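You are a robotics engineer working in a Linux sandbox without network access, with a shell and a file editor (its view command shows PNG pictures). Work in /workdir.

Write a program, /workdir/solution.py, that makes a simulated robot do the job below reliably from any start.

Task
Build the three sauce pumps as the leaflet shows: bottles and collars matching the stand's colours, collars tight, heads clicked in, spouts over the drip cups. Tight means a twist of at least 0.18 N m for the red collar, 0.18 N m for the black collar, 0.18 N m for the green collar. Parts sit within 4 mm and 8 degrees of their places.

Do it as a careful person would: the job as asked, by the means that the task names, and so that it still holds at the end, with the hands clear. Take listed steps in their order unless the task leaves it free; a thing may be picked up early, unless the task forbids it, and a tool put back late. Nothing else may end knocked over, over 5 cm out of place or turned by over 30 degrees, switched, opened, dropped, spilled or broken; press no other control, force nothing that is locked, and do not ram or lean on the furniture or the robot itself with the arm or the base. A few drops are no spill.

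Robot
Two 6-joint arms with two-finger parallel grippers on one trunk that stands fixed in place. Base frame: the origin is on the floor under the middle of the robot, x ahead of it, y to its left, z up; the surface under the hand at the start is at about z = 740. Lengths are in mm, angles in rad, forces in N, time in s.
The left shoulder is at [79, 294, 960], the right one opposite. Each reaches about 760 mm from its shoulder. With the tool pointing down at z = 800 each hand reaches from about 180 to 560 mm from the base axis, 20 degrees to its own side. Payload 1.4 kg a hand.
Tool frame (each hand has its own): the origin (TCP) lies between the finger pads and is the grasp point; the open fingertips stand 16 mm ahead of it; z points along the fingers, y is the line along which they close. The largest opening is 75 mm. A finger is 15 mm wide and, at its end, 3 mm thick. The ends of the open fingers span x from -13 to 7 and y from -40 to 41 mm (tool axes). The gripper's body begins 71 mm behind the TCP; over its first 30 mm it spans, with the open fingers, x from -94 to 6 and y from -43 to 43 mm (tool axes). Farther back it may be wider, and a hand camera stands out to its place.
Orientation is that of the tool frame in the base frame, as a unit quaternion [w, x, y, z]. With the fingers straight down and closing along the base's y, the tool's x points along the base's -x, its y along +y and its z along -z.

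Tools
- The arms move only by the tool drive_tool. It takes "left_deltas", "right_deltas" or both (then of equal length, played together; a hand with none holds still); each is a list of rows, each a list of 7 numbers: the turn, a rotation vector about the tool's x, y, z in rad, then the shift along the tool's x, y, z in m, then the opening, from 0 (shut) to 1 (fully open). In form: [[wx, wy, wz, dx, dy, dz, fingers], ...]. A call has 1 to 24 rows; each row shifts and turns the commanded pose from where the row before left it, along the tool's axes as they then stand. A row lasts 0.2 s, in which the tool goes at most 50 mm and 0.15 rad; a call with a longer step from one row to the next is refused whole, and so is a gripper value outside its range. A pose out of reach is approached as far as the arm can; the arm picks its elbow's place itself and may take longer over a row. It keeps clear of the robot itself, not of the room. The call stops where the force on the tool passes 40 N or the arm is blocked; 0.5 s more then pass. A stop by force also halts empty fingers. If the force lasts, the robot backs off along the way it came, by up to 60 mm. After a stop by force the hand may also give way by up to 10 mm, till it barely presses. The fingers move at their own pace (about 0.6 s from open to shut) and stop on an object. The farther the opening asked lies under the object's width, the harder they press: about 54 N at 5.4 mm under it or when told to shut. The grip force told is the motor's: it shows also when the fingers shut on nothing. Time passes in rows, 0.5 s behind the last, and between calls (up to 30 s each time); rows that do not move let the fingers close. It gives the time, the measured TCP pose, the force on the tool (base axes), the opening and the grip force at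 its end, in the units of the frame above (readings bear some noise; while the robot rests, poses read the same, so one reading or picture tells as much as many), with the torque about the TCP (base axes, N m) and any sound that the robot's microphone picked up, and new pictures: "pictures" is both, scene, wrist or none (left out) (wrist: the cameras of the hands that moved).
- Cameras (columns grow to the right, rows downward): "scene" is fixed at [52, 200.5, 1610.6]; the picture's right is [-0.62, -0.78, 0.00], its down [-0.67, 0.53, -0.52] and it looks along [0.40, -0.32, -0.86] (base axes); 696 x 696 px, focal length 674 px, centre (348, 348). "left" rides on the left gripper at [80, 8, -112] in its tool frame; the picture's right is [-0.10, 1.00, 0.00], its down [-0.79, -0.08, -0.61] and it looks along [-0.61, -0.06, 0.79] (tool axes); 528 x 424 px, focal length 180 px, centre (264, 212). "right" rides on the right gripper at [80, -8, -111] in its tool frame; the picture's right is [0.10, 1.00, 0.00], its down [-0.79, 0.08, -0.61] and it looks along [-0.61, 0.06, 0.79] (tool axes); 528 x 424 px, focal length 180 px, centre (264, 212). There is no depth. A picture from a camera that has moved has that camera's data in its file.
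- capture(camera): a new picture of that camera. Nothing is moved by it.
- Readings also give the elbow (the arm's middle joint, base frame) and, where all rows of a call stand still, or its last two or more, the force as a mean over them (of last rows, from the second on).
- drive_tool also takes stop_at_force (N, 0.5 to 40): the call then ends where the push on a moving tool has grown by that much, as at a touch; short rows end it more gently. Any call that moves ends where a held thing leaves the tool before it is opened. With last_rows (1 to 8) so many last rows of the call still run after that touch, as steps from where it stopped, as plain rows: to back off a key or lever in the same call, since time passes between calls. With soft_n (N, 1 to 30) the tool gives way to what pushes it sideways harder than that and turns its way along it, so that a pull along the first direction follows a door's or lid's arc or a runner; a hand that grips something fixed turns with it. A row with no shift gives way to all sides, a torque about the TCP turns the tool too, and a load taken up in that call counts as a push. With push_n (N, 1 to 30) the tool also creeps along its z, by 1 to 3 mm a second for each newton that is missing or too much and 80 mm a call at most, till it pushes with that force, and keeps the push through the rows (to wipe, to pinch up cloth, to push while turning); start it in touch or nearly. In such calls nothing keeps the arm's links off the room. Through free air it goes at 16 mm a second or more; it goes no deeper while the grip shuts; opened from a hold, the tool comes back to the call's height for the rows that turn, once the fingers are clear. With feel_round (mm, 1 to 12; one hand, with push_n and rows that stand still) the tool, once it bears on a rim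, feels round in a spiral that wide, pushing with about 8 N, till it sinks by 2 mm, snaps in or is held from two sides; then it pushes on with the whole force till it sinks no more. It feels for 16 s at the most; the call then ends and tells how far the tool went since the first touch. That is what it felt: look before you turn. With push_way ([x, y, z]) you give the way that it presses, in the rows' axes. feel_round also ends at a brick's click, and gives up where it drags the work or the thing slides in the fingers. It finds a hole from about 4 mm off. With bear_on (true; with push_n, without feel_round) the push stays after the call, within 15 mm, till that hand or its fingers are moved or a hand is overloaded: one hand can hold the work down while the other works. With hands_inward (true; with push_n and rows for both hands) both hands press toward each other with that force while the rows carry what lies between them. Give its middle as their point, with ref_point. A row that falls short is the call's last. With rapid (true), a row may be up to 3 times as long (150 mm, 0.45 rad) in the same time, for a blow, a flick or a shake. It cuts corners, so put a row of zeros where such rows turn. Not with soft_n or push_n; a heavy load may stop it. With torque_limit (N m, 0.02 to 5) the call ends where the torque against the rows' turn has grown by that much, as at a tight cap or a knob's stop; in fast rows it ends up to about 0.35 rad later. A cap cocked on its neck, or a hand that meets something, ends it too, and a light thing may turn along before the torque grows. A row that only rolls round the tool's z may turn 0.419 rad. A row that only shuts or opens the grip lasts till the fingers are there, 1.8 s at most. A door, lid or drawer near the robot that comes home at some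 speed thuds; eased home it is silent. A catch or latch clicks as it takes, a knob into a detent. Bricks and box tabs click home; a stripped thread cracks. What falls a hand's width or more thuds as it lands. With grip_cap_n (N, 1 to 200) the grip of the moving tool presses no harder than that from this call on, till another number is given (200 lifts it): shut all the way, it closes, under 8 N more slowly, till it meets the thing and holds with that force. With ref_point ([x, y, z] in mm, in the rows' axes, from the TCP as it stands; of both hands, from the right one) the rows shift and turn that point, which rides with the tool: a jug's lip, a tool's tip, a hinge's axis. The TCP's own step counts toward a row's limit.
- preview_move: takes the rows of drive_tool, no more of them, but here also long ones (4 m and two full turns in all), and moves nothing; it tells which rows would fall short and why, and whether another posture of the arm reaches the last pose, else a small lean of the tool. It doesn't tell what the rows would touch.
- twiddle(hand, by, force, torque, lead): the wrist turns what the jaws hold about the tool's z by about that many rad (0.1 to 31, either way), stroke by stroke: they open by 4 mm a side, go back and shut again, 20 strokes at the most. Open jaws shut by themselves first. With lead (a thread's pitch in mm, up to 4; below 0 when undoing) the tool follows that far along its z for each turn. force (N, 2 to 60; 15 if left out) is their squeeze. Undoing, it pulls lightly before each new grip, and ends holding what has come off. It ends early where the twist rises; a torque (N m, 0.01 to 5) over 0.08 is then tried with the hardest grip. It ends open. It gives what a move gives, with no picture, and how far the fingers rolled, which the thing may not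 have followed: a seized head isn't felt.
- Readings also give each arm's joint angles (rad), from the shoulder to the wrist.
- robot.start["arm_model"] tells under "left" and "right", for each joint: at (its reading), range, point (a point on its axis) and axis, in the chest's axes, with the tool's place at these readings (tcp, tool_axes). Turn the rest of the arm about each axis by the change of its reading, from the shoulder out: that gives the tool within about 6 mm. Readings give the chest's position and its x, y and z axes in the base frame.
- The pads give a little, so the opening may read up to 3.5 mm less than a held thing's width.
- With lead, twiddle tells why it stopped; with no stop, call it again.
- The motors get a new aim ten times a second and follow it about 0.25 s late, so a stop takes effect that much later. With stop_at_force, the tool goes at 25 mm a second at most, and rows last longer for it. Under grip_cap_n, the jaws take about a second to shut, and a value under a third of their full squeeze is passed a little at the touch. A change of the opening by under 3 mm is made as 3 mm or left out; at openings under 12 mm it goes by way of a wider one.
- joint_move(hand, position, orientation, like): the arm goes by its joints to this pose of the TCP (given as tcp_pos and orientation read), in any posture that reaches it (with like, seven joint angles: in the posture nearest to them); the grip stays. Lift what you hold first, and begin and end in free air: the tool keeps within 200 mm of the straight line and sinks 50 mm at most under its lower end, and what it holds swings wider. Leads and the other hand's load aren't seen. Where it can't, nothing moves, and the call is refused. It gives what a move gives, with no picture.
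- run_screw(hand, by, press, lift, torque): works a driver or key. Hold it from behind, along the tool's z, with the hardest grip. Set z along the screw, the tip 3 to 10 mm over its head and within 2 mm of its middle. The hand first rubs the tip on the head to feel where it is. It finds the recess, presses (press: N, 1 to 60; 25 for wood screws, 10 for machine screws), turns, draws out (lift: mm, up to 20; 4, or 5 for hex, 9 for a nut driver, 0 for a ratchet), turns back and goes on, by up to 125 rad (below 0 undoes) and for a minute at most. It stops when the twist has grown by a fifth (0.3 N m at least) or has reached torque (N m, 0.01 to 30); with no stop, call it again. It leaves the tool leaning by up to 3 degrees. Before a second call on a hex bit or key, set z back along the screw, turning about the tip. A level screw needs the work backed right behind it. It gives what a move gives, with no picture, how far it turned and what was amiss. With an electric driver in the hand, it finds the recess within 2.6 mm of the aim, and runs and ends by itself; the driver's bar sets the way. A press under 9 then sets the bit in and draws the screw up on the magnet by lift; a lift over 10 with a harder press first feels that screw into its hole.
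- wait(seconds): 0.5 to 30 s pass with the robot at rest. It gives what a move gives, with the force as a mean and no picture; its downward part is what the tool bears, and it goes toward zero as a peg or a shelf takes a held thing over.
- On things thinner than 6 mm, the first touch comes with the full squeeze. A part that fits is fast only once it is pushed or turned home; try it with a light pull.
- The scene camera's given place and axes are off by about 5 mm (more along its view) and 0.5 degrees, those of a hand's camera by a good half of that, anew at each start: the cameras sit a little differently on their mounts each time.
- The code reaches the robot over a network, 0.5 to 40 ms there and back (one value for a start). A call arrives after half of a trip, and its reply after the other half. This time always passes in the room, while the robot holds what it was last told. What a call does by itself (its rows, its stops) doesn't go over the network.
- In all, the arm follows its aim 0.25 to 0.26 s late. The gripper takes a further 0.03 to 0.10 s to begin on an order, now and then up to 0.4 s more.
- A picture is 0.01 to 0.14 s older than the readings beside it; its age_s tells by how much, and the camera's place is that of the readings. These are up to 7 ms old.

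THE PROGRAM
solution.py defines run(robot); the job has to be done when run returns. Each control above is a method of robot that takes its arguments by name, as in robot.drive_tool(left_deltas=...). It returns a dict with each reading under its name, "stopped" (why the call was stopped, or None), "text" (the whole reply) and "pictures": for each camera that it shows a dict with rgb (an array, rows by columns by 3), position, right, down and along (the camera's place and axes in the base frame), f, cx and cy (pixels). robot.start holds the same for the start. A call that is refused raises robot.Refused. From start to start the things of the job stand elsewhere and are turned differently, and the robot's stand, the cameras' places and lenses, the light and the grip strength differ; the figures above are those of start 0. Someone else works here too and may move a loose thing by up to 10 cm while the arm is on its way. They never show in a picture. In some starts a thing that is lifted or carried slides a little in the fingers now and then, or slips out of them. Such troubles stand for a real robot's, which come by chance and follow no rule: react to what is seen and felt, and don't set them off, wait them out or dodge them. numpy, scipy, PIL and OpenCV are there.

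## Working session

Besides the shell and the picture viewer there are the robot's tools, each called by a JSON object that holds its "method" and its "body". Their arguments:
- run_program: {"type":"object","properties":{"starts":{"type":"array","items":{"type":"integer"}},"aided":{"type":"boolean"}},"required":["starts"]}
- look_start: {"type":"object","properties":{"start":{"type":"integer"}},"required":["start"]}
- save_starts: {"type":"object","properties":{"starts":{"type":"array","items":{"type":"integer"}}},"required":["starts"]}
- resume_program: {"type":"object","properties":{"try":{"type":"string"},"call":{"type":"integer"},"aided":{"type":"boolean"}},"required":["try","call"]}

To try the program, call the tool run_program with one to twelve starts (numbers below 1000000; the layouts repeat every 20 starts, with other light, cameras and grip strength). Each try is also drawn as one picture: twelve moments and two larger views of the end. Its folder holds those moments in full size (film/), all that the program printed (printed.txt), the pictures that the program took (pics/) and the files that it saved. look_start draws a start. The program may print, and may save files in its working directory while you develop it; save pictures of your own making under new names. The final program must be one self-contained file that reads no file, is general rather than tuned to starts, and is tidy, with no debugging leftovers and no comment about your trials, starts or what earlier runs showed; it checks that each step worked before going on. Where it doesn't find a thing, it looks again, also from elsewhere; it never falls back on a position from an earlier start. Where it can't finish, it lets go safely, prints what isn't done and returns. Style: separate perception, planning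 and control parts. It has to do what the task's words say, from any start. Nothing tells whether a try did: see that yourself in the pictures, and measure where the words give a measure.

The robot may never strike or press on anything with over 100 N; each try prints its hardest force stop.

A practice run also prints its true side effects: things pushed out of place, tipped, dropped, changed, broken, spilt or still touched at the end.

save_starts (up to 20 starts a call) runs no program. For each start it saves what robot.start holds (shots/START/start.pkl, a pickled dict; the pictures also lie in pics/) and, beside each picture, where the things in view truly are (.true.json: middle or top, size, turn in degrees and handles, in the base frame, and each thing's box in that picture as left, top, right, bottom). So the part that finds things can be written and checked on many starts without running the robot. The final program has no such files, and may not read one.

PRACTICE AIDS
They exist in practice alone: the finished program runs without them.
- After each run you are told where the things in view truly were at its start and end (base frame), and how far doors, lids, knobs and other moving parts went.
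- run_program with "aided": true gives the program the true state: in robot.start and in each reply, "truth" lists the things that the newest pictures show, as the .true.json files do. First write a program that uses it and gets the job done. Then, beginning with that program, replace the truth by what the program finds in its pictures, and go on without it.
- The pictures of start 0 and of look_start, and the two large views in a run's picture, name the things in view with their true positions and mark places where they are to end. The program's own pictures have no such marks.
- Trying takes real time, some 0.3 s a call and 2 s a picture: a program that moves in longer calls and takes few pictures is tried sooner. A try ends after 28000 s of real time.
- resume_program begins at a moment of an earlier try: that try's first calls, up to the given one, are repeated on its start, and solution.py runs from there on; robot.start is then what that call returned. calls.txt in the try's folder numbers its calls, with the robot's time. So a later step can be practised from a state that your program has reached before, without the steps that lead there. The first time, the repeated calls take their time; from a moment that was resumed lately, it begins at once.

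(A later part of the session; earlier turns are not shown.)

```bash
cd /workdir; cat src/j_control.py src/k_looking.py
```

```text
from i_plans import *

# ======================================================================================================================
# Control
# ======================================================================================================================

HOME = np.array([-0.75, -0.1, 1.75, 1.2, 1.57, -0.4])
LIGHT_PUSH, SINK_PER_ROW = 3.0, 1.9


class Setback(Exception):
    """A step did not come off; the job looks again, about the place if one is given, and tries anew."""

    def __init__(self, reason, place=None):
        super().__init__(reason)
        self.place = place


def reading_pose(reply, name):
    w, x, y, z = reply[f"{name}_orientation"]
    return frame(Rotation.from_quat([x, y, z, w]).as_matrix(), reply[f"{name}_tcp_pos"])


class Controller:
    """Drives the arms to poses on the board and keeps the world's record of them up to date."""

    def __init__(self, robot, world):
        self.robot, self.world = robot, world
        self.fingers = {arm: min(1.0, robot.start[f"{arm.name}_opening"] / MAX_OPENING) for arm in world.arms}
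        self.reply = self._note(robot.start)
        for arm in world.arms:
            arm.mount = inverse(reading_pose(robot.start, arm.name)) @ picture_pose(robot.start["pictures"][arm.name])

    def _note(self, reply):
        for arm in self.world.arms:
            arm.q = arm.chain.sharpen(np.delete(reply[f"{arm.name}_joint angles"], 2), reply[f"{arm.name}_tcp_pos"])
            arm.opening = reply[f"{arm.name}_opening"]
            if arm.held:
                arm.held.pose = arm.tool @ arm.in_hand
        return reply

    def picture(self, camera):
        return self.robot.capture(camera=camera)["pictures"][camera]

    def force(self, arm):  #dbg
        return np.array(self.reply.get(f"{arm.name}_mean force") or self.reply[f"{arm.name}_wrist_force"])  #dbg

    def twist(self, arm):
        return self.reply[f"{arm.name}_wrist_torque"][2]

    def heard_click(self):
        return any(sound in self.reply["text"].partition("heard")[2] for sound in ("snap", "click"))

    @staticmethod
    def check_reach(arm, steps):
        """Refuses rows that would stretch the arm out, since it cannot be steered there."""
        poses = itertools.accumulate(frame(rot(steps[:, :3]), steps[:, 3:]), np.matmul, initial=arm.chain.forward(arm.q))
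        bend = arm.chain.inverse(np.array(list(poses)))[0][:, 2] - ELBOW_SET
        if bend.min() < min(bend[0] - 0.02, LEAST_BEND - 0.06):
            raise Setback("out of reach")

    def drive(self, arm, steps, **options):
        """Plays rows of turn and shift, in rad and mm."""
        self.check_reach(arm, np.asarray(steps))
        rows = [[*map(float, step[:3]), *map(float, step[3:] / 1000), self.fingers[arm]] for step in np.asarray(steps)]
        for first in range(0, len(rows), 24):
            try:
                reply = self.robot.drive_tool(**{f"{arm.name}_deltas": rows[first:first + 24]}, **options)
            except self.robot.Refused as refusal:
                raise Setback(str(refusal)) from refusal
            self.reply = self._note(reply)
            self._check_hold(arm)
            if reply["stopped"]:
                raise Setback(reply["stopped"], arm.tool[:3, 3])
            if "would meet" in reply["text"]:
                raise Setback("the robot is in its own way")

    def _check_hold(self, arm):
        part = arm.held
        if part and arm.opening < 2.5:
            self.world.parts.remove(part)
            arm.held = None
            raise Setback(f"the {part.kind} has left the hand", part.middle)
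        if part and arm.opening < arm.held_width - 4:
            arm.held_width = arm.opening
            raise Setback(f"the {part.kind} has shifted in the hand")

    def rest(self, arm, rows=2, **options):
        self.drive(arm, np.zeros((rows, 6)), **options)

    def set_fingers(self, arm, width, **options):
        self.fingers[arm] = float(np.clip(width / MAX_OPENING, 0, 1))
        self.rest(arm, 1, **options)

    def shut(self, arm, force):
        self.set_fingers(arm, 0, grip_cap_n=force)
        self.rest(arm)

    def release(self, arm, width):
        arm.held = None
        self.set_fingers(arm, width)
        self.rest(arm)

    @staticmethod
    def steps_along(arm, postures, pace, gentle=True):
        """Rows that lead through closely spaced postures at a pace in mm a row, starting and ending gently."""
        poses = arm.chain.forward(postures)
        small = pose_step(poses[:-1], poses[1:])
        length = np.r_[0, np.cumsum(np.maximum(norm(small[:, 3:]), min(pace, 40) / 0.12 * norm(small[:, :3])))] + 1e-9
        marks = [0.0]
        while marks[-1] < length[-1]:
            room = min(marks[-1], length[-1] - marks[-1])
            marks.append(marks[-1] + (min(pace, 8 + 0.7 * room) if gentle else pace))
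        marks = np.array(marks) * length[-1] / marks[-1]
        poses = arm.chain.forward(np.stack([np.interp(marks, length, column) for column in postures.T], -1))
        local = inverse(poses[:-1]) @ poses[1:]
        return np.c_[rotvec(local[:, :3, :3]), local[:, :3, 3]]

    def follow(self, arm, path, pace=40.0):
        """Goes through free air along straight ways between postures."""
        fine = np.vstack([np.linspace(a, b, 40) for a, b in zip([arm.q, *path[1:]], path[1:])])
        self.drive(arm, self.steps_along(arm, fine, pace))
        if joint_way(arm.q, path[-1]) > 14:
            self.drive(arm, self.steps_along(arm, np.linspace(arm.q, path[-1], 10), pace))

    def go(self, arm, posture):
        """Takes the arm to a posture by a free way, with the other arm out of it."""
        if posture is not HOME:
            self.park(self.world.other(arm))
        path = plan_path(Space(self.world, arm), posture)
        if path is None:
            raise Setback("no free way")
        self.follow(arm, path)

    def park(self, arm):
        if joint_way(arm.q, HOME) > 60:
            self.go(arm, HOME)

    def glide(self, arm, goal, pace=15.0, **options):
        """Moves the tool straight to a pose."""
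        if arm.model.solve(goal)[1] < -0.03:
            raise Setback("out of reach")
        start, end = arm.chain.forward(np.array([arm.q, arm.readings_for(goal)]))
        postures = arm.chain.inverse(blend(start, end, np.linspace(0, 1, 12)))[0]
        self.drive(arm, self.steps_along(arm, postures, pace, pace > 8), **options)

    def settle(self, arm, goal, tolerance=1.0, tries=3):
        """Glides to a pose in free air, and on till the readings agree with it."""
        for _ in range(tries):
            way, turn = gap_between(arm.tool, goal)
            if way < tolerance and turn < tolerance * 0.6 * DEG:
                return
            self.glide(arm, goal)

    @staticmethod
    def downward(arm, force):
        """The options of a call that pushes straight down."""
        return {"push_n": force, "push_way": [float(v) for v in -arm.tool[2, :3]]}

    def press(self, arm, force, rows):
        self.rest(arm, rows, **self.downward(arm, force))

    def sink(self, arm, distance):
        """Lowers the tool with a light push till it has gone that far or is held up; gives how far it went."""
        start, gone = arm.tool[2, 3], 0.0
        while gone < distance - 1.5:
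            rows = int(np.clip((distance - gone) / SINK_PER_ROW + 0.5, 2, 12))
            self.press(arm, LIGHT_PUSH, rows)
            before, gone = gone, start - arm.tool[2, 3]
            P('  sink', rows, gone - before, self.force(arm))  #dbg
            if gone - before < 0.4 * SINK_PER_ROW * rows:
                break
        return gone

    def swing(self, arm, centre, angle, **options):
        """Turns the tool about the vertical through a point."""
        angles = np.linspace(0, angle, int(abs(angle) / 0.1) + 3)[1:]
        postures = np.array([arm.q] + [arm.readings_for(turned(arm.tool, rot(a * EZ), centre)) for a in angles])
        self.drive(arm, self.steps_along(arm, postures, 40, False), **options)
from j_control import *

# ======================================================================================================================
# Control: looking
# ======================================================================================================================

WORK_LOW, WORK_HIGH = np.array([-232.0, -470, -9]), np.array([262.0, 450, 135])
ROOM_LOW, ROOM_HIGH = np.array([-260.0, -560, -6]), np.array([330.0, 660, 230])


def grid_over(low, high, step=40.0):
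    x, y = np.meshgrid(np.arange(low[0], high[0] + 1, step), np.arange(low[1], high[1] + 1, step))
    return np.stack([x, y, 0 * x + 10], -1).reshape(-1, 3)


class Lookout:
    """Takes pictures, moving the hands for them where need be, and brings the world's record in line with them."""

    def __init__(self, control, random):
        self.control, self.world, self.random = control, control.world, random
        self.last_view = {}

    def look(self, arm, *unsure):
        """A hand camera's view, located by what rests in it, the unsure parts aside."""
        before = arm.tool  #dbg
        view = self.last_view[arm] = hand_view(self.world, arm, self.control.picture(arm.name), unsure)
        P('  look' if view.located else 'NOT LOCATED', arm.name[0], view.fit.count, view.fit.support, pose_step(before, arm.tool) * D6)  #dbg
        return view

    def glance(self, arm):
        """A hand camera's view, placed by the readings alone."""
        return View(self.control.picture(arm.name), arm.tool @ arm.mount,
                    GRIPPER.bodies(inverse(arm.mount), arm.opening)[:3])

    def look_from_above(self):
        view = scene_view(self.world, self.control.picture("scene"))
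        follow_board(self.world, view)
        return view

    def find_mount(self, arm):
        pictures, openings = [], []
        for width in (MAX_OPENING, 25):
            self.control.set_fingers(arm, width)
            self.control.rest(arm)
            pictures.append(self.control.picture(arm.name))
            openings.append(arm.opening)
        arm.mount = fit_mount(arm, pictures, openings).pose

    def look_around(self, points, count, heights=(160, 240), arms=None, earlier=()):
        """Views of these points from new sides, by whichever hand gets the better ones."""
        views, bodies = [], self.world.bodies()

        def seen_from(view):
            quality = sight_quality(view, points, view.pose, view.covered(view.robot, 8))
            return view.eye, quality * in_sight(bodies, view.eye, points)

        seen = [seen_from(view) for view in earlier]
        for _ in range(count):
            options = [(gain * (1 if joint_way(arm.q, HOME) > 60 else 0.6), arm, q) for arm in arms or self.world.arms
                       for q, gain in plan_look(self.world, arm, self.last_view[arm], points, seen, heights, self.random)]
            for _, arm, q in sorted(options, key=lambda option: -option[0])[:8]:
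                try:
                    self.control.go(arm, q)
                except Setback:
                    continue
                view = self.look(arm)
                seen.append(seen_from(view))
                views += [view] * view.located
                break
        return views

    def survey(self):
        """Calibrates the arms and finds the leaflet, the heaps and the parts."""
        world, (left, right) = self.world, self.world.arms
        first = scene_view(world, self.control.robot.start["pictures"]["scene"])
        locate_scene_camera(world, first)
        behind = Shape(UNKNOWN).box((BOARD_HALF[0] + 30, -600, TABLE_Z), (400, 600, 300)).finish()
        beside = Shape(UNKNOWN).box((-300, BOARD_HALF[1] + 70, TABLE_Z), (400, 700, 190)).finish()
        world.unseen = [Body(behind, np.eye(4)), Body(beside, np.eye(4))]
        views = []
        for arm in world.arms:
            self.find_mount(arm)
            views.append(self.look(arm))
        views, points = [view for view in views if view.located], grid_over(WORK_LOW + 40, WORK_HIGH - 30)
        views += self.look_around(points[points[:, 1] > 80], 6, (190, 260), [left], views)
        views += self.look_around(points[points[:, 1] < 200], 2, (190, 260), [right], views)
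        views += self.look_around(points[points[:, 1] < 200], 7, (150, 230), [right], views)
        self.control.park(right)
        views.append(scene_view(world, self.control.picture("scene")))
        locate_scene_camera(world, views[-1])
        first.pose = world.scene_pose
        leaflet = find_leaflet(views + [first])
        world.obstacles, world.unseen = ([leaflet], []) if leaflet else ([], world.unseen[:1])
        find_missing(world, views, WORK_LOW, WORK_HIGH, ["bottle"])
        world.obstacles += find_heaps(world, views + [first], ROOM_LOW, ROOM_HIGH)
        find_missing(world, views, WORK_LOW, WORK_HIGH)
        P('SURVEY leaflet', leaflet and leaflet.pose[:3, 3], 'missing', *world.missing())  #dbg
        if world.missing():
            views += self.look_around(points, 5, (110, 200), earlier=views)
            find_missing(world, views, WORK_LOW, WORK_HIGH)
            P('SURVEY missing', *world.missing())  #dbg

    def search(self, place=None):
        """Takes stock anew of the parts about a place, or of all."""
        if place is None:
            low, high, points = WORK_LOW, WORK_HIGH, grid_over(WORK_LOW + 40, WORK_HIGH - 30)
        else:
            low, high = np.maximum(place - (160, 160, 400), WORK_LOW), np.minimum(place + (160, 160, 400), WORK_HIGH)
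            points = grid_over(low + 45, high - 45, 30)
        self.look_from_above()
        views = self.look_around(points, 14 if place is None else 5, (130, 230))
        for arm in self.world.arms:
            self.control.park(arm)
        views.append(self.look_from_above())
        check_loose_parts(self.world, views, low, high)
        find_missing(self.world, views, low, high + 50 * EZ)
        recognise_seated(self.world)
        P('SEARCHED', place, 'missing', *self.world.missing())  #dbg
```

```bash
cd /workdir; cat src/l_skills.py src/m_job.py
```

```text
from k_looking import *

# ======================================================================================================================
# Control: handling the parts
# ======================================================================================================================

GRIP_FORCE = {"drip cup": 12, "bottle": 45, "tube": 45, "collar": 45, "spring": 25, "head": 45}
TIGHT_TWIST, SCREW_GRIPS, CLICK_PUSHES = 0.3, (28, 45), (17, 23, 30)


class Hands:
    def __init__(self, lookout):
        self.lookout, self.control, self.world, self.random = lookout, lookout.control, lookout.world, lookout.random
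        self.failed_grips = []

    def router(self, part, goals=(), ignoring=(), foreseen=()):
        return Router(self.world, part, goals, self.random, self.failed_grips, ignoring, foreseen)

    def holder(self, part):
        return next((arm for arm in self.world.arms if arm.held is part), None)

    def _find_again(self, part, fit):
        if fit.support < 0.28:
            self.world.forget(part)
            raise Setback(f"the {part.kind} is not where it was", part.middle)

    def _pinch(self, arm, part, width, force):
        self.control.shut(arm, force)
        P('  shut', arm.opening, width, self.control.reply[arm.name + '_grasp_force'])  #dbg
        if not width - 4.5 < arm.opening < width + 2.5:
            raise Setback(f"the fingers have missed the {part.kind}", part.middle)

    def take(self, part, hold, leeway):
        """Lifts a part; gives False, leaving it alone, if a close look shows it more than leeway off the plan."""
        arm, control, world = hold.arm, self.control, self.world
        planned = Part(part.kind, hold.part_pose)
        part.pose, grip = planned.pose, inverse(planned.pose) @ hold.tool
        site = apply(inverse(planned.pose), hold.site)
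        self.failed_grips.append(hold.tool)
        control.set_fingers(arm, hold.opening)
        control.go(arm, arm.readings_for(shift(hold.hand_way) @ hold.tool))
        views = [self.lookout.look_from_above(), self.lookout.look(arm, part)][::-1]
        self._find_again(part, refit_resting(world, part, views, 4 * DEG, 2.5, may_flip=True))
        P('  truth', tell_truth(part))  #dbg
        if farthest_shift(planned, part.pose) > leeway:
            self.failed_grips.pop()
            return False
        control.settle(arm, shift(0.85 * hold.hand_way) @ part.pose @ grip, 2.0, 1)
        control.glide(arm, part.pose @ grip, 9)
        refit_resting(world, part, [self.lookout.look(arm, part)])
        P('  at grip', pose_step(arm.tool, part.pose @ grip) * D6, control.force(arm))  #dbg
        if gap_between(arm.tool, part.pose @ grip)[0] > 7:
            raise Setback(f"the way to the {part.kind} is blocked", part.middle)
        control.settle(arm, part.pose @ grip, 1.5, 1)
        in_hand = inverse(arm.tool) @ part.pose
        in_hand = turned(in_hand, rot_between(in_hand[:3, :3] @ grip[:3, 1], EY), apply(in_hand, site))
        self._pinch(arm, part, hold.width, GRIP_FORCE[part.kind.name])
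        arm.held, arm.site, arm.held_width = part, site, arm.opening
        arm.in_hand = shift(-apply(in_hand, site)[1] * EY) @ in_hand
        refit_held(world, arm, self.lookout.look(arm))
        control.glide(arm, shift(hold.part_way) @ arm.tool)
        notice_slip(world, arm, self.lookout.look(arm))
        self.failed_grips.pop()
        return True

    def bring(self, hold):
        """Carries the held part to the upper end of the straight way to a berth; gives False if it slid on the way."""
        arm = hold.arm
        self.control.go(arm, arm.readings_for(shift(hold.part_way) @ hold.tool))
        return not notice_slip(self.world, arm, self.lookout.look(arm))

    def _let_go(self, hold):
        """Opens the hand, draws it back and gives views of what it has left."""
        arm, part = hold.arm, hold.arm.held
        self.control.press(arm, 1, 2)
        self.control.release(arm, hold.opening)
        self.control.glide(arm, shift(hold.hand_way) @ arm.tool)
        return [self.lookout.look_from_above(), self.lookout.look(arm, part)][::-1]

    def put_down(self, hold):
        arm, part = hold.arm, hold.arm.held
        self.control.settle(arm, shift(hold.part_way) @ hold.tool, 2.0, 1)
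        self.control.glide(arm, shift(5 * EZ) @ hold.tool)
        self.control.sink(arm, 11)
        views = self._let_go(hold)
        part.pose = laid_to_rest(part.kind, shift(-part.kind.hover(part.pose) * EZ) @ part.pose)
        self._find_again(part, refit_resting(self.world, part, views, 6 * DEG, 4))

    def carry(self, router):
        """Brings the router's part above one of its goals, by way of other grips if need be; gives the hold there."""
        part, leeway = router.part, 5
        for _ in range(9):
            arm = self.holder(part)
            cost, holds = router.plan_leaving(arm) if arm else router.plan_taking()
            P('PLAN', 'leave' if arm else 'take', part.kind, part.middle, cost, *map(describe, holds))  #dbg
            if not holds:
                break
            if not arm:
                leeway = 5 if self.take(part, holds[0], leeway) else 12
            elif self.bring(holds[0]):
                if holds[0].berth in router.goals:
                    return holds[0]
                self.put_down(holds[0])
        raise Setback(f"no way for the {part.kind}")

    def set_aside(self, part, away_from=None):
        self.put_down(self.carry(self.router(part).aim_at_free_places(away_from)))

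    def _sight(self, arm, stack, mouth):
        """Finds a pump's parts one by one, from where the held part does not hide them."""
        tool = plan_sighting(self.world, arm, self.lookout.last_view[arm], stack, mouth)
        if tool is not None:
            self.control.glide(arm, tool)
        view = self.lookout.look(arm, *stack)
        steer_by(self.world, arm, view, stack, mouth)
        for part in stack[::-1]:
            refit_seated(self.world, part, [view], (0.1, 0.7))
        snap(view, [arm.held, *stack], self.world.all_but(None), 'sight', mouth, 60, 5)  #dbg

    def _tip_offset(self, arm, colour):
        """Looks where the held part's tip is from its mouth."""
        part, name = arm.held, arm.held.kind.name
        stack, mouth = self.world.stack(name, colour), self.world.spot(name, colour, FITTINGS[name].mouth)
        view = self.lookout.glance(arm) if stack else self.lookout.look(arm)
        if stack:
            steer_by(self.world, arm, view, stack, mouth)
        snap(view, [part, *stack], self.world.all_but(None), 'aim', mouth, 50, 6)  #dbg
        return apply(part.pose, on_axis(FITTINGS[name].tip)) - mouth, view

    def _aim(self, arm, colour, offset):
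        """Steers the held part's tip to an offset from its mouth, by sight."""
        part, fitting = arm.held, FITTINGS[arm.held.kind.name]
        target = self.world.spot(part.kind.name, colour, fitting.mouth) + offset
        for gain in (1, 1, 0.7, 0.7):
            self.control.glide(arm, blend(arm.tool, tool_over(arm, on_axis(fitting.tip), target), gain))
            miss = self._tip_offset(arm, colour)[0] - offset
            P('  miss', miss, np.degrees(part.pose[:2, 2]))  #dbg
            if norm(miss[:2]) < 0.25 + 0.35 * fitting.play and angle_between(part.pose[:3, 2], EZ) < 1.5 * DEG:
                break

    def insert(self, hold, colour):
        """Puts the held part into its pump: it aims, feels whether the tip goes in, and aims anew if not."""
        arm, part, control, world = hold.arm, hold.arm.held, self.control, self.world
        fitting, stack = FITTINGS[part.kind.name], world.stack(part.kind.name, colour)
        mouth, depth = world.spot(part.kind.name, colour, fitting.mouth), fitting.mouth - fitting.tip - hold.berth.pose[2, 3]

        def entered():
            return fitting.mouth - apply(part.pose, on_axis(fitting.tip))[2]

        if fitting.play < 1:
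            self._sight(arm, stack, mouth)
        if fitting.tip:
            control.glide(arm, tool_over(arm, np.zeros(3), mouth + 7 * EZ))
        hunch = Hunch(mouth - apply(tool_over(arm, on_axis(fitting.tip), mouth), arm.mount[:3, 3]), fitting.play)
        for attempt in range(14 if fitting.play < 1 else 5):
            self._aim(arm, colour, hunch.best() + (3.5 if attempt else 5) * EZ)
            control.sink(arm, 10 - entered())
            P('  ENTERED', entered(), 'of', depth, 'aimed', hunch.best() @ axes_from(EZ, hunch.sight), tell_truth(part))  #dbg
            if entered() > min(6.5, depth - 1.2):
                break
            offset, view = self._tip_offset(arm, colour)
            P('  on rim at', offset @ axes_from(EZ, hunch.sight))  #dbg
            if not notice_slip(world, arm, view):
                hunch.rule_out(offset)
                if attempt == 0 and part.kind is not HEAD:
                    hunch.feel_depth(offset)
            control.glide(arm, shift((6 + max(entered(), 0)) * EZ) @ arm.tool)
        else:
            control.glide(arm, shift(20 * EZ) @ arm.tool)
            raise Setback(f"the {part.kind} does not go in")
        if entered() > 6.5:
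            control.sink(arm, depth + 3 - entered())
        P('  DOWN', entered(), 'of', depth)  #dbg
        views = self._let_go(hold)
        part.station = colour
        self.confirm(part, views)

    def confirm(self, part, views):
        """Makes sure that a part sits in its pump, by more views if these leave a doubt."""
        if sits_right(self.world, part, views):
            return
        views = self.lookout.look_around(part.middle + 15 * STAR, 2, part.middle[2] + np.array([70, 150]))
        if not views or not sits_right(self.world, part, views):
            part.station, part.fast = None, False
            raise Setback(f"the {part.kind} does not sit right", part.middle)

    def _close_in(self, part, height, width, angle):
        """Brings open fingers about a seated part, so that they can turn it; gives the stroke."""
        stroke = plan_stroke(self.world, part, apply(part.pose, on_axis(height)), width, angle)
        if stroke is None:
            raise Setback(f"no grip turns the {part.kind}")
        arm, centre = stroke.arm, apply(part.pose, on_axis(height))
        P('STROKE', arm.name, np.degrees([angle, stroke.angle, np.arccos(-stroke.grip[2, 2])]))  #dbg
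        self.control.set_fingers(arm, stroke.opening)
        self.control.go(arm, arm.readings_for(shift(centre + stroke.hand_way) @ stroke.grip))
        self._track(arm, part, height, self.lookout.look(arm, part))
        self.control.glide(arm, shift(apply(part.pose, on_axis(height))) @ stroke.grip, 10)
        return stroke

    def _track(self, arm, part, height, view):
        stack = self.world.stack(part.kind.name, part.station)
        steer_by(self.world, arm, view, stack if part.kind is HEAD else [part, *stack], apply(part.pose, on_axis(height)))
        if part.kind is HEAD:
            refit_seated(self.world, part, [view], (0.2, 0.6))
        snap(view, [part, *stack], self.world.all_but(None), 'track', part.middle)  #dbg

    def _grip_axis(self, part, height, width, stroke, force):
        self._track(stroke.arm, part, height, self.lookout.glance(stroke.arm))
        self.control.settle(stroke.arm, shift(apply(part.pose, on_axis(height))) @ stroke.grip, 1.5, 1)
        self._pinch(stroke.arm, part, width, force)

    def _draw_back(self, part, stroke):
        self.control.glide(stroke.arm, shift(stroke.hand_way) @ stroke.arm.tool)
        self.confirm(part, [self.lookout.look(stroke.arm, part), self.lookout.look_from_above()])

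    def tighten(self, collar):
        """Screws a collar down till the twist, less that of a stroke with open fingers, shows it tight.

        The grip is only so hard that the fingers slip before the thread can come to harm.
        """
        control, height, width = self.control, COLLAR_HEIGHT / 2 + 1, 2 * COLLAR_RADIUS
        stroke = self._close_in(collar, height, width, -4 * np.pi)
        arm, count = stroke.arm, int(abs(stroke.angle) / (36 * DEG)) + 1
        piece, idle, twists, swung = stroke.angle / count, [], [0.0, 0.0], count
        for _ in range(count):
            control.swing(arm, collar.middle, piece)
            idle.append(control.twist(arm))
        while min(twists[-2:]) < TIGHT_TWIST:
            turns = (len(twists) - 2) * abs(piece) / (2 * np.pi)
            if turns > 3.5:
                raise Setback(f"the {collar.kind} does not get tight")
            control.swing(arm, collar.middle, -swung * piece)
            self._grip_axis(collar, height, width, stroke, SCREW_GRIPS[int(turns > 2.4)])
            for swung, friction in enumerate(idle, 1):
                control.swing(arm, collar.middle, piece, **control.downward(arm, LIGHT_PUSH))
                twists.append(control.twist(arm) - friction)
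                collar.pose[2, 3] = max(TIGHT_LEVEL, collar.pose[2, 3] + THREAD_PITCH * piece / (2 * np.pi))
                if min(twists[-2:]) >= TIGHT_TWIST:
                    break
            P('  twists', np.array(twists[-swung:]) * 100, 'idle', np.array(idle) * 100, 'turned', np.degrees((len(twists) - 2) * piece), 'z', arm.tool[2, 3], control.force(arm))  #dbg
            control.release(arm, stroke.opening)
        control.swing(arm, collar.middle, -swung * piece)
        collar.fast = True
        self._draw_back(collar, stroke)

    def click_in(self, head):
        """Turns a head's spout over its cup, then pushes the head home."""
        control, height, width = self.control, (STEM_HEIGHT + HEAD_HEIGHT) / 2 + 1, 2 * KNOB_RADIUS
        for _ in range(4):
            stroke = self._close_in(head, height, width, spout_miss(head))
            arm, swung = stroke.arm, 0.0
            self._grip_axis(head, height, width, stroke, GRIP_FORCE["head"])
            self._track(arm, head, height, self.lookout.glance(arm))
            for _ in range(3):
                low, high = sorted((0, stroke.angle))
                angle, centre = np.clip(spout_miss(head), low - swung - 0.1, high - swung + 0.1), head.pose[:3, 3]
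                P('  spout', np.degrees([spout_miss(head), angle]))  #dbg
                if abs(angle) < 1.5 * DEG:
                    break
                control.swing(arm, centre, angle)
                head.pose, swung = turned(head.pose, rot(angle * EZ), centre), swung + angle
                self._track(arm, head, height, self.lookout.look(arm, head))
            head.fast = abs(spout_miss(head)) < 4 * DEG and self._push_home(arm)
            control.release(arm, stroke.opening)
            stroke.hand_way = rot(swung * EZ) @ stroke.hand_way
            self._draw_back(head, stroke)
            head.fast = head.fast and abs(spout_miss(head)) < 6 * DEG
            if head.fast:
                return
        raise Setback("the head does not click in")

    def _push_home(self, arm):
        for force in CLICK_PUSHES:
            before = arm.tool[2, 3]  #dbg
            self.control.press(arm, force, 8)
            clicked = self.control.heard_click()
            P('  push', force, clicked, before - arm.tool[2, 3], self.control.force(arm))  #dbg
            if clicked:
                break
        self.control.press(arm, 1, 8)
        P('  relaxed', before - arm.tool[2, 3], self.control.force(arm))  #dbg
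        return clicked

    def come_free(self):
        """After a setback: opens an empty hand a little, and takes each hand up and away from what it may touch."""
        for arm in self.world.arms:
            if not arm.held and self.control.fingers[arm] == 0:
                self.control.release(arm, arm.opening + 10)
            space = Space(self.world, arm)
            if space.clearance(arm.q[None], 25)[0] < 25:
                self.control.follow(arm, plan_retreat(space), 15)
from l_skills import *

# ======================================================================================================================
# The job
# ======================================================================================================================

MOST_SETBACKS = 7


class Job:
    def __init__(self, robot):
        first = robot.start["pictures"]["scene"]
        self.world = World(find_board(View(first, picture_pose(first))))
        self.control = Controller(robot, self.world)
        self.lookout = Lookout(self.control, np.random.default_rng(0))
        self.hands = Hands(self.lookout)
        self.setbacks = Counter()

    def undone(self):
        """The name and the pump of each part that is not done, in the leaflet's order."""
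        parts = {task: self.world.seated(*task) for task in itertools.product(FITTINGS, STATION_Y)}
        return [(name, colour) for (name, colour), part in parts.items()
                if part is None or (name in ("collar", "head") and not part.fast)]

    def next_task(self):
        """Within a step, the pump that is farthest from the parts comes first, and one that gave trouble last."""
        undone = self.undone()
        given_up = {colour for name, colour in undone if self.setbacks[name, colour] >= MOST_SETBACKS}
        tasks = [task for task in undone if task[1] not in given_up]
        tasks = [task for task in tasks if task[0] == tasks[0][0]]
        side = sum(np.sign(part.middle[1]) for part in self.world.loose() if tasks and part.kind.name == tasks[0][0])
        return min(tasks, key=lambda task: (self.setbacks[task] // 2, side * STATION_Y[task[1]]), default=None)

    def choose(self, name, colour):
        """A router for the part that is best put in next."""
        def suits(part):
            return part.kind.name == name and part.kind.colour in ("", colour) and part.station is None

        def router_for(part, ignoring=()):
            return self.hands.router(part, berths_in_pump(self.world, part, colour), ignoring)

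        for part in [arm.held for arm in self.world.arms if arm.held]:
            if suits(part) and self.setbacks[name, colour] % 2:
                return router_for(part)
            self.hands.set_aside(part)
        if not any(map(suits, self.world.parts)):
            self.lookout.search()
        parts, plans = sorted(filter(suits, self.world.parts), key=lambda part: part.middle[0] - 3 * part.middle[2]), []
        for router in map(router_for, parts):
            plans.append((router.plan_taking()[0], router))
            if plans[-1][0] < REGRASP_COST:
                break
        cost, router = min(plans, key=lambda plan: plan[0], default=(NO_WAY, None))
        if cost < NO_WAY:
            return router
        for part in parts:
            for other in self.world.loose():
                if other is not part and other.distance(apply(part.pose, part.skin), 70).min() < 70:
                    if router_for(part, [other]).plan_taking()[0] < NO_WAY:
                        self.hands.set_aside(other, part.middle)
                        return router_for(part)
        raise Setback(f"no {name} can be taken", parts[0].middle if parts else None)

    def make_way(self):
        """Picks up early, and sets aside, each part that the pumps would put out of reach once they stand."""
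        foreseen = [Part(kind, upright((POCKET_X, y, FITTINGS[kind.name].seat)))
                    for y in STATION_Y.values() for kind in (BOTTLES["red"], TUBE)]
        for part in sorted(self.world.loose(), key=lambda part: part.middle[0]):
            if part.kind.name not in ("drip cup", "bottle") and abs(part.middle[1]) < 220 and part.middle[0] > 0:
                try:
                    if self.hands.router(part, foreseen=foreseen).cost_of_taking() > 5:
                        P('EARLY', part.kind, part.middle)  #dbg
                        self.hands.set_aside(part)
                except Setback as setback:
                    self.recover(setback)

    def do(self, name, colour):
        part = self.world.seated(name, colour)
        P('TASK', name, colour, 'fasten' if part else 'place')  #dbg
        if part is None:
            self.hands.insert(self.hands.carry(self.choose(name, colour)), colour)
        elif name == "collar":
            self.hands.tighten(part)
        else:
            self.hands.click_in(part)

    def recover(self, setback):
        """Gets the hands clear and takes stock where the trouble was; a part that is lost meanwhile is looked for too."""
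        for _ in range(3):
            P('SETBACK', setback, setback.place)  #dbg
            try:
                self.hands.come_free()
                if setback.place is not None and not any(arm.held for arm in self.world.arms):
                    self.lookout.search(setback.place)
                return
            except Setback as further:
                setback = setback if further.place is None else further

    def build(self):
        while task := self.next_task():
            checkpoint(self, task)  #dbg
            try:
                self.do(*task)
            except Setback as setback:
                self.setbacks[task] += 1
                self.recover(setback)

    def audit(self):
        """Looks over the stand once more; what has got out of place counts as not done."""
        shown = [part for part in self.world.parts if part.station and part.kind in (CUP, HEAD)]
        if shown:
            views = self.lookout.look_around(np.array([part.middle for part in shown]), 2, (220, 290))
            for part in shown:
                try:
                    self.hands.confirm(part, best_views(views, part, 2) + [self.lookout.look_from_above()])
                except Setback as setback:
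                    self.recover(setback)
                part.fast = part.fast and abs(spout_miss(part)) < 6 * DEG

    def finish(self):
        """Leaves nothing in the hands, and the hands clear."""
        for arm in self.world.arms:
            for _ in range(3):
                try:
                    if arm.held:
                        self.hands.set_aside(arm.held)
                    self.control.park(arm)
                    break
                except Setback as setback:
                    self.recover(Setback(str(setback)))

    def run(self):
        self.lookout.survey()
        checkpoint(self, None)  #dbg
        self.make_way()
        self.complete()

    def complete(self):
        for _ in range(3):
            self.build()
            self.audit()
            if self.next_task() is None:
                break
        self.finish()
        for name, colour in self.undone():
            print(f"Not done: the {name} of the {colour} pump.")
        if not self.undone():
            print("All three pumps are built.")


def run(robot):
    Job(robot).run()
```

```bash
cd /workdir; cat src/d_vision.py
```

```text
from c_kinematics import *

# ======================================================================================================================
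# Perception: pictures, and fitting models to their edges
# ======================================================================================================================

OPPONENTS = np.array([[1 / 3, 1 / 3, 1 / 3], [1, -1, 0], [0.5, 0.5, -1]], np.float32)
PALETTE = np.array([(150, 150, 150), (125, 92, 70), (190, 40, 35), (70, 145, 55), (45, 43, 42), (185, 150, 40),
                    (205, 205, 198), (150, 150, 150), (205, 203, 192), (0, 0, 0)]) @ OPPONENTS.T


def contrast_tables():
    """For each pair of materials: the change of colour to look for, and how much the opposite change counts."""
    count = len(PALETTE)
    change, opposite = np.zeros((count, count, 3)), np.zeros((count, count))
    for a, b in itertools.product(range(UNKNOWN), repeat=2):
        d = PALETTE[a] - PALETTE[b]
        if norm(d[1:]) > 15:
            brightness = 0.0 if {a, b} & {GREY, COIL} else 0.5 if BLACK in (a, b) else 0.15
            change[a, b] = unit(d * (brightness, 1, 1))
        elif abs(d[0]) > 30:
            change[a, b, 0], opposite[a, b] = 0.6 * np.sign(d[0]), 0.5 * (abs(d[0]) < 80)
        else:
            change[a, b, 0], opposite[a, b] = 0.4, 1
    return change, opposite


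EDGE_CHANGE, EDGE_OPPOSITE = contrast_tables()


def white_balance(rgb):
    pixels, gain = rgb[::4, ::4].reshape(-1, 3).astype(np.float32), np.ones(3)
    for tolerance in (0.25, 0.12, 0.06):
        balanced = pixels * gain
        level = balanced.mean(1)
        grey = (np.ptp(balanced, axis=1) < tolerance * level) & (level > 80) & (pixels.max(1) < 245)
        if grey.sum() > 50:
            gain = gain / np.median(balanced[grey] / level[grey, None], 0)
    return gain.astype(np.float32)


def picture_pose(picture):
    """Where a picture says that its camera is, in the robot's base frame."""
    u, _, vt = np.linalg.svd(np.c_[picture["right"], picture["down"], picture["along"]])
    return frame(u @ vt, picture["position"])


class View:
    """A picture, its camera's pose, and the parts of the robot that may stand in it."""

    def __init__(self, picture, pose, riders=(), others=()):
        self.rgb, self.pose = np.asarray(picture["rgb"], np.uint8), pose
        self.focal, self.centre = picture["f"], np.array([picture["cx"], picture["cy"]]) - 0.5
        self.size = np.array(self.rgb.shape[1::-1])
        self.gain = white_balance(self.rgb)
        self.riders, self.others = list(riders), list(others)

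    @property
    def eye(self):
        return self.pose[:3, 3]

    @property
    def own_hand(self):
        """riders are given in the camera's frame and go with it; others stand in the room."""
        return [Body(b.shape, self.pose @ b.pose) for b in self.riders]

    @property
    def robot(self):
        return self.own_hand + self.others

    def balanced(self):
        return self.rgb * self.gain

    def project(self, points, pose=None):
        local = apply(inverse(self.pose if pose is None else pose), points)
        return local[..., :2] / np.maximum(local[..., 2:], 1e-3) * self.focal + self.centre, local[..., 2]

    def rays(self, pixels):
        return np.c_[(pixels - self.centre) / self.focal, np.ones(len(pixels))] @ self.pose[:3, :3].T

    def inside(self, pixels, depth, border=3):
        return (depth > 15) & ((pixels > border) & (pixels < self.size - 1 - border)).all(-1)

    def colours(self, pixels):
        """Brightness, red against green and yellow against blue at a table of places."""
        low = np.clip(pixels.min((0, 1)).astype(int) - 3, 0, self.size - 2)
        high = np.clip(pixels.max((0, 1)).astype(int) + 5, low + 2, self.size)
        patch = cv2.transform(self.rgb[low[1]:high[1], low[0]:high[0]].astype(np.float32), OPPONENTS * self.gain)
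        return sample(cv2.GaussianBlur(patch, (0, 0), 0.6), pixels - low, cv2.INTER_CUBIC)

    def covered(self, bodies, grow=0):
        """Mask of the pixels in which these bodies stand."""
        mask = np.zeros(self.rgb.shape[:2], np.uint8)
        for body in bodies:
            for solid in body.shape.solids:
                local = in_front(apply(inverse(self.pose) @ body.pose, solid.corners))
                if len(local) > 2:
                    pixels = np.clip(local[:, :2] / local[:, 2:] * self.focal + self.centre, -1e4, 1e4)
                    cv2.fillConvexPoly(mask, cv2.convexHull(np.round(pixels * 4).astype(np.int32)), 1, shift=2)
        return cv2.dilate(mask, np.ones((2 * grow + 1,) * 2, np.uint8)) > 0


def in_front(corners, near=10.0):
    """The corners of a convex solid in a camera's frame, cut off just before the lens."""
    front, back = corners[corners[:, 2] >= near], corners[corners[:, 2] < near]
    a, b = front[:, None], back[None]
    return np.vstack([front, (a + (b - a) * (a[..., 2:] - near) / (a[..., 2:] - b[..., 2:])).reshape(-1, 3)])


def sample(image, pixels, how=cv2.INTER_LINEAR):
    """The image's values at a table of places."""
    return cv2.remap(image, pixels.astype(np.float32), None, how, borderMode=cv2.BORDER_REPLICATE)


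def edge_points(body, eye):
    """Points on a body's edges and outlines, their directions, and which of them exist from this eye."""
    edges = body.shape.edges
    points, directions = apply(body.pose, edges[:, :3]), edges[:, 3:6] @ body.pose[:3, :3].T
    rod = edges[:, 6] > 0
    found = [(points[~rod], directions[~rod], np.ones((~rod).sum(), bool))]
    middle, axis, radius, slope = points[rod], directions[rod], edges[rod, 6:7], edges[rod, 7:8]
    height = np.sum((eye - middle) * axis, -1, keepdims=True)
    toward = eye - middle - height * axis
    cosine = np.clip((radius + slope * height) / np.maximum(norm(toward)[:, None], 1e-6), -1, 1)
    for side in (1, -1):
        outward = cosine * unit(toward) + side * np.sqrt(1 - cosine ** 2) * np.cross(axis, unit(toward))
        found.append((middle + radius * outward, unit(axis + slope * outward), np.abs(cosine[:, 0]) < 0.97))
    return [np.concatenate(column) for column in zip(*found)]


class Edges:
    """The edge samples of some bodies that a view should show, with the materials on either side of them."""

    def __init__(self, view, bodies, scene):
        points, directions, exists = map(np.concatenate, zip(*[edge_points(b, view.eye) for b in bodies]))
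        pixels, depth = view.project(points)
        index = np.flatnonzero(exists & view.inside(pixels, depth))
        cells = np.floor(np.c_[pixels[index] / 2.5, points[index] / 12]) @ (1, 1e3, 1e6, 1e8, 1e10)
        index = index[np.unique(cells, return_index=True)[1]]
        points, pixels, depth = points[index], pixels[index], depth[index]
        tangents = unit(view.project(points + 0.5 * directions[index])[0] - pixels)
        normals = tangents[:, ::-1] * (-1, 1)
        aside = normals * np.maximum(0.8, 0.6 * view.focal / depth)[:, None]
        hit, material, _ = first_hits(list(scene) + view.robot, view.eye,
                                      view.rays(np.vstack([pixels, pixels + aside, pixels - aside])),
                                      np.repeat([0.5, 0, 0], len(pixels)))
        sides = material.reshape(3, -1)[1:].T
        seen = (hit[:len(pixels)] > depth - 1) & (sides != UNKNOWN).all(1)
        self.view, self.index, self.sides = view, index[seen], sides[seen]
        self.points, self.pixels, self.normals = points[seen], pixels[seen], normals[seen]
        self.telling = self.sides[:, 0] != self.sides[:, 1]

    def __len__(self):
        return len(self.points)

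    def search(self, reach):
        """Offsets along each normal at which the picture has an edge of the right kind, and its strength there."""
        steps = np.arange(-reach - 1, reach + 1.01, 0.5)
        if not len(self):
            return np.zeros((2, 0, len(steps) - 4))
        lines = self.pixels[:, None] + steps[:, None] * self.normals[:, None]
        tangents = (self.normals[:, ::-1] * (1, -1))[:, None]
        profile = self.view.colours(np.vstack([lines - tangents, lines, lines + tangents]))
        profile = profile.reshape(3, len(self), len(steps), 3).mean(0)
        rise = np.einsum("ntc,nc->nt", profile[:, 2:] - profile[:, :-2], EDGE_CHANGE[tuple(self.sides.T)])
        rise = np.maximum(rise, -rise * EDGE_OPPOSITE[tuple(self.sides.T)][:, None])
        before, here, after = rise[:, :-2], rise[:, 1:-1], rise[:, 2:]
        peak = (here > before) & (here >= after) & (here > 0)
        offsets = steps[2:-2] + 0.25 * peak * (before - after) / np.minimum(before - 2 * here + after, -1e-6)
        return offsets, here * peak * np.where(self.telling, 1, 0.5)[:, None]

    def jacobian(self, pivot):
        """How far each sample goes along its normal for a small turn about the pivot and a shift of its body."""
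        local = apply(inverse(self.view.pose), self.points)
        slope = np.c_[self.normals, -np.sum(self.normals * local[:, :2], -1) / local[:, 2]]
        slope = slope * self.view.focal / local[:, 2:] @ self.view.pose[:3, :3].T
        return np.c_[np.cross(self.points - pivot, slope), slope]


def match(offsets, strengths, expected, width):
    """For each sample: the way to the best edge near where it is expected, and how well that agrees (0 to 1)."""
    agreement = strengths ** 2 / (strengths ** 2 + 25) * np.exp(-0.5 * ((offsets - expected[:, None]) / width) ** 2)
    best = (np.arange(len(offsets)), (agreement * np.sqrt(strengths)).argmax(1))
    return offsets[best] - expected, agreement[best]


@dataclass
class Fit:
    pose: np.ndarray
    information: np.ndarray
    count: int = 0
    support: float = 0.0

    @property
    def usable(self):
        return self.support > 0.2 and self.count > 8

    @property
    def good(self):
        return self.support > 0.25 and self.count > 15


def fit_pose(pose, pivot_in_pose, covariance, measure, widths):
    """Moves a pose from its guess till edges agree. measure(pose, pivot) gives pairs of Edges and their Jacobian."""
    guess, prior = pose, np.linalg.inv(covariance)
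    fit = Fit(pose, np.zeros((6, 6)))
    for width in widths:
        pivot = apply(pose, pivot_in_pose)
        pairs = [(edges, jacobian) for edges, jacobian in measure(pose, pivot) if len(edges)]
        if not pairs:
            break
        offsets, strengths = map(np.concatenate, zip(*[edges.search(np.ceil(2.5 * width)) for edges, _ in pairs]))
        jacobian, telling = np.vstack([j for _, j in pairs]), np.concatenate([edges.telling for edges, _ in pairs])
        drift, step = pose_step(guess @ shift(pivot_in_pose), pose @ shift(pivot_in_pose)), np.zeros(6)
        for _ in range(6):
            miss, agreement = match(offsets, strengths, jacobian @ step, width)
            weights = agreement * (telling | (width < 2.5)) / width ** 2
            information = jacobian.T @ (jacobian * weights[:, None])
            step = step + np.linalg.solve(information + prior, jacobian.T @ (weights * miss) - prior @ (drift + step))
        pose = step_pose(pose, step, pivot)
        fit = Fit(pose, information, int(telling.sum()), agreement[telling].sum() / max(telling.sum(), 1))
    return fit


def spread(turn, way):
    return np.diag(np.repeat([turn, way], 3) ** 2.0)


def fit_camera(view, landmarks, scene, covariance, widths, pivot=np.zeros(3)):
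    """Corrects a view's pose by the edges of things whose places are known."""
    def measure(pose, about):
        view.pose = pose
        edges = Edges(view, landmarks, scene)
        return [(edges, -edges.jacobian(about))]

    fit = fit_pose(view.pose, pivot, covariance, measure, widths)
    view.pose = fit.pose
    return fit


def fit_body(views, body, scene, covariance, widths, pivot=None, along=()):
    """The pose near the body's at which its edges agree best with the views.

    scene holds the other bodies, and along those that move as one with it.
    """
    def measure(pose, about):
        trials = [Body(b.shape, pose @ inverse(body.pose) @ b.pose) for b in (body, *along)]
        found = [Edges(view, trials, list(scene) + trials) for view in views]
        return [(edges, edges.jacobian(about)) for edges in found]

    return fit_pose(body.pose, body.shape.centre if pivot is None else pivot, covariance, measure, widths)


def brownness(view):
    """Per pixel, from -1 to 1: whether it has the board's colour; 0 where the robot stands."""
    red, green, blue = cv2.split(cv2.GaussianBlur(view.balanced(), (0, 0), 1.0) + 3)
    warm, yellow = np.log(red / green), np.log(green / blue)
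    brown = (warm > 0.14) & (warm < 0.55) & (yellow > 0.1) & (yellow < 0.55)
    return np.where(view.covered(view.robot, 2), 0, np.where(brown, 1, -1)).astype(np.float32)


def board_probes():
    """Points on and around the board, and whether they are brown (1) or not (-1)."""
    x, y = np.meshgrid(np.arange(-210.0, 211, 20), np.arange(-410.0, 411, 20))
    on_board = (np.abs(x) < BOARD_HALF[0]) & (np.abs(y) < BOARD_HALF[1])
    on_stand = (x > -55) & (x < 95) & (np.abs(y) < 125)
    points = np.stack([x, y, np.where(on_stand, PLATE_Z, 0)], -1).reshape(-1, 3)
    return points, np.where(on_board & ~on_stand, 1.0, -1.0).ravel()


def board_agreement(view, brown, poses):
    """For each of these camera poses: how well the brown in the picture lies where the board would."""
    points, sign = board_probes()
    pixels, depth = view.project(points, poses)
    value = sample(brown, pixels) * view.inside(pixels, depth, 0)
    return np.where(sign > 0, np.where(value < 0, 0.6 * value, value), -np.maximum(value, 0)).sum(-1)


def search_camera(view, covariance, pivot=np.zeros(3)):
    """Brings a view's pose near to the truth when its guess may be far off."""
    random = np.random.default_rng(0)
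    brown = cv2.GaussianBlur(brownness(view), (0, 0), 1.5)
    anchor, prior = view.pose @ shift(pivot), np.linalg.inv(covariance)
    mean, scatter = np.zeros(6), covariance
    for _ in range(7):
        steps = np.vstack([mean, random.multivariate_normal(mean, scatter, 250)])
        poses = frame(rot(steps[:, :3]) @ anchor[:3, :3], anchor[:3, 3] + steps[:, 3:]) @ shift(-pivot)
        score = board_agreement(view, brown, poses) - 1.5 * np.einsum("ni,ij,nj->n", steps, prior, steps)
        best = np.argsort(-score)[:20]
        mean, scatter = steps[best].mean(0), 1.3 * np.cov(steps[best].T) + 0.002 * covariance
    view.pose = poses[best[0]]


def find_board(view):
    """The robot's base frame as seen from the board, from a view whose pose is given in the base frame."""
    brown = cv2.GaussianBlur(brownness(view), (0, 0), 3)
    best = np.array([480.0, -100.0, 0.0])
    for reach, count in (((240, 360, 0.6), (13, 19, 7)), ((40, 40, 0.15), (9, 9, 7)), ((10, 10, 0.04), (7, 7, 7))):
        grid = np.stack(np.meshgrid(*[np.linspace(-r, r, n) for r, n in zip(reach, count)]), -1).reshape(-1, 3) + best
        bases = inverse(upright(np.c_[grid[:, :2], np.full(len(grid), BOARD_IN_BASE_Z)], grid[:, 2]))
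        score = np.concatenate([board_agreement(view, brown, part @ view.pose) for part in np.array_split(bases, 8)])
        best, base = grid[score.argmax()], bases[score.argmax()]
    return base
```

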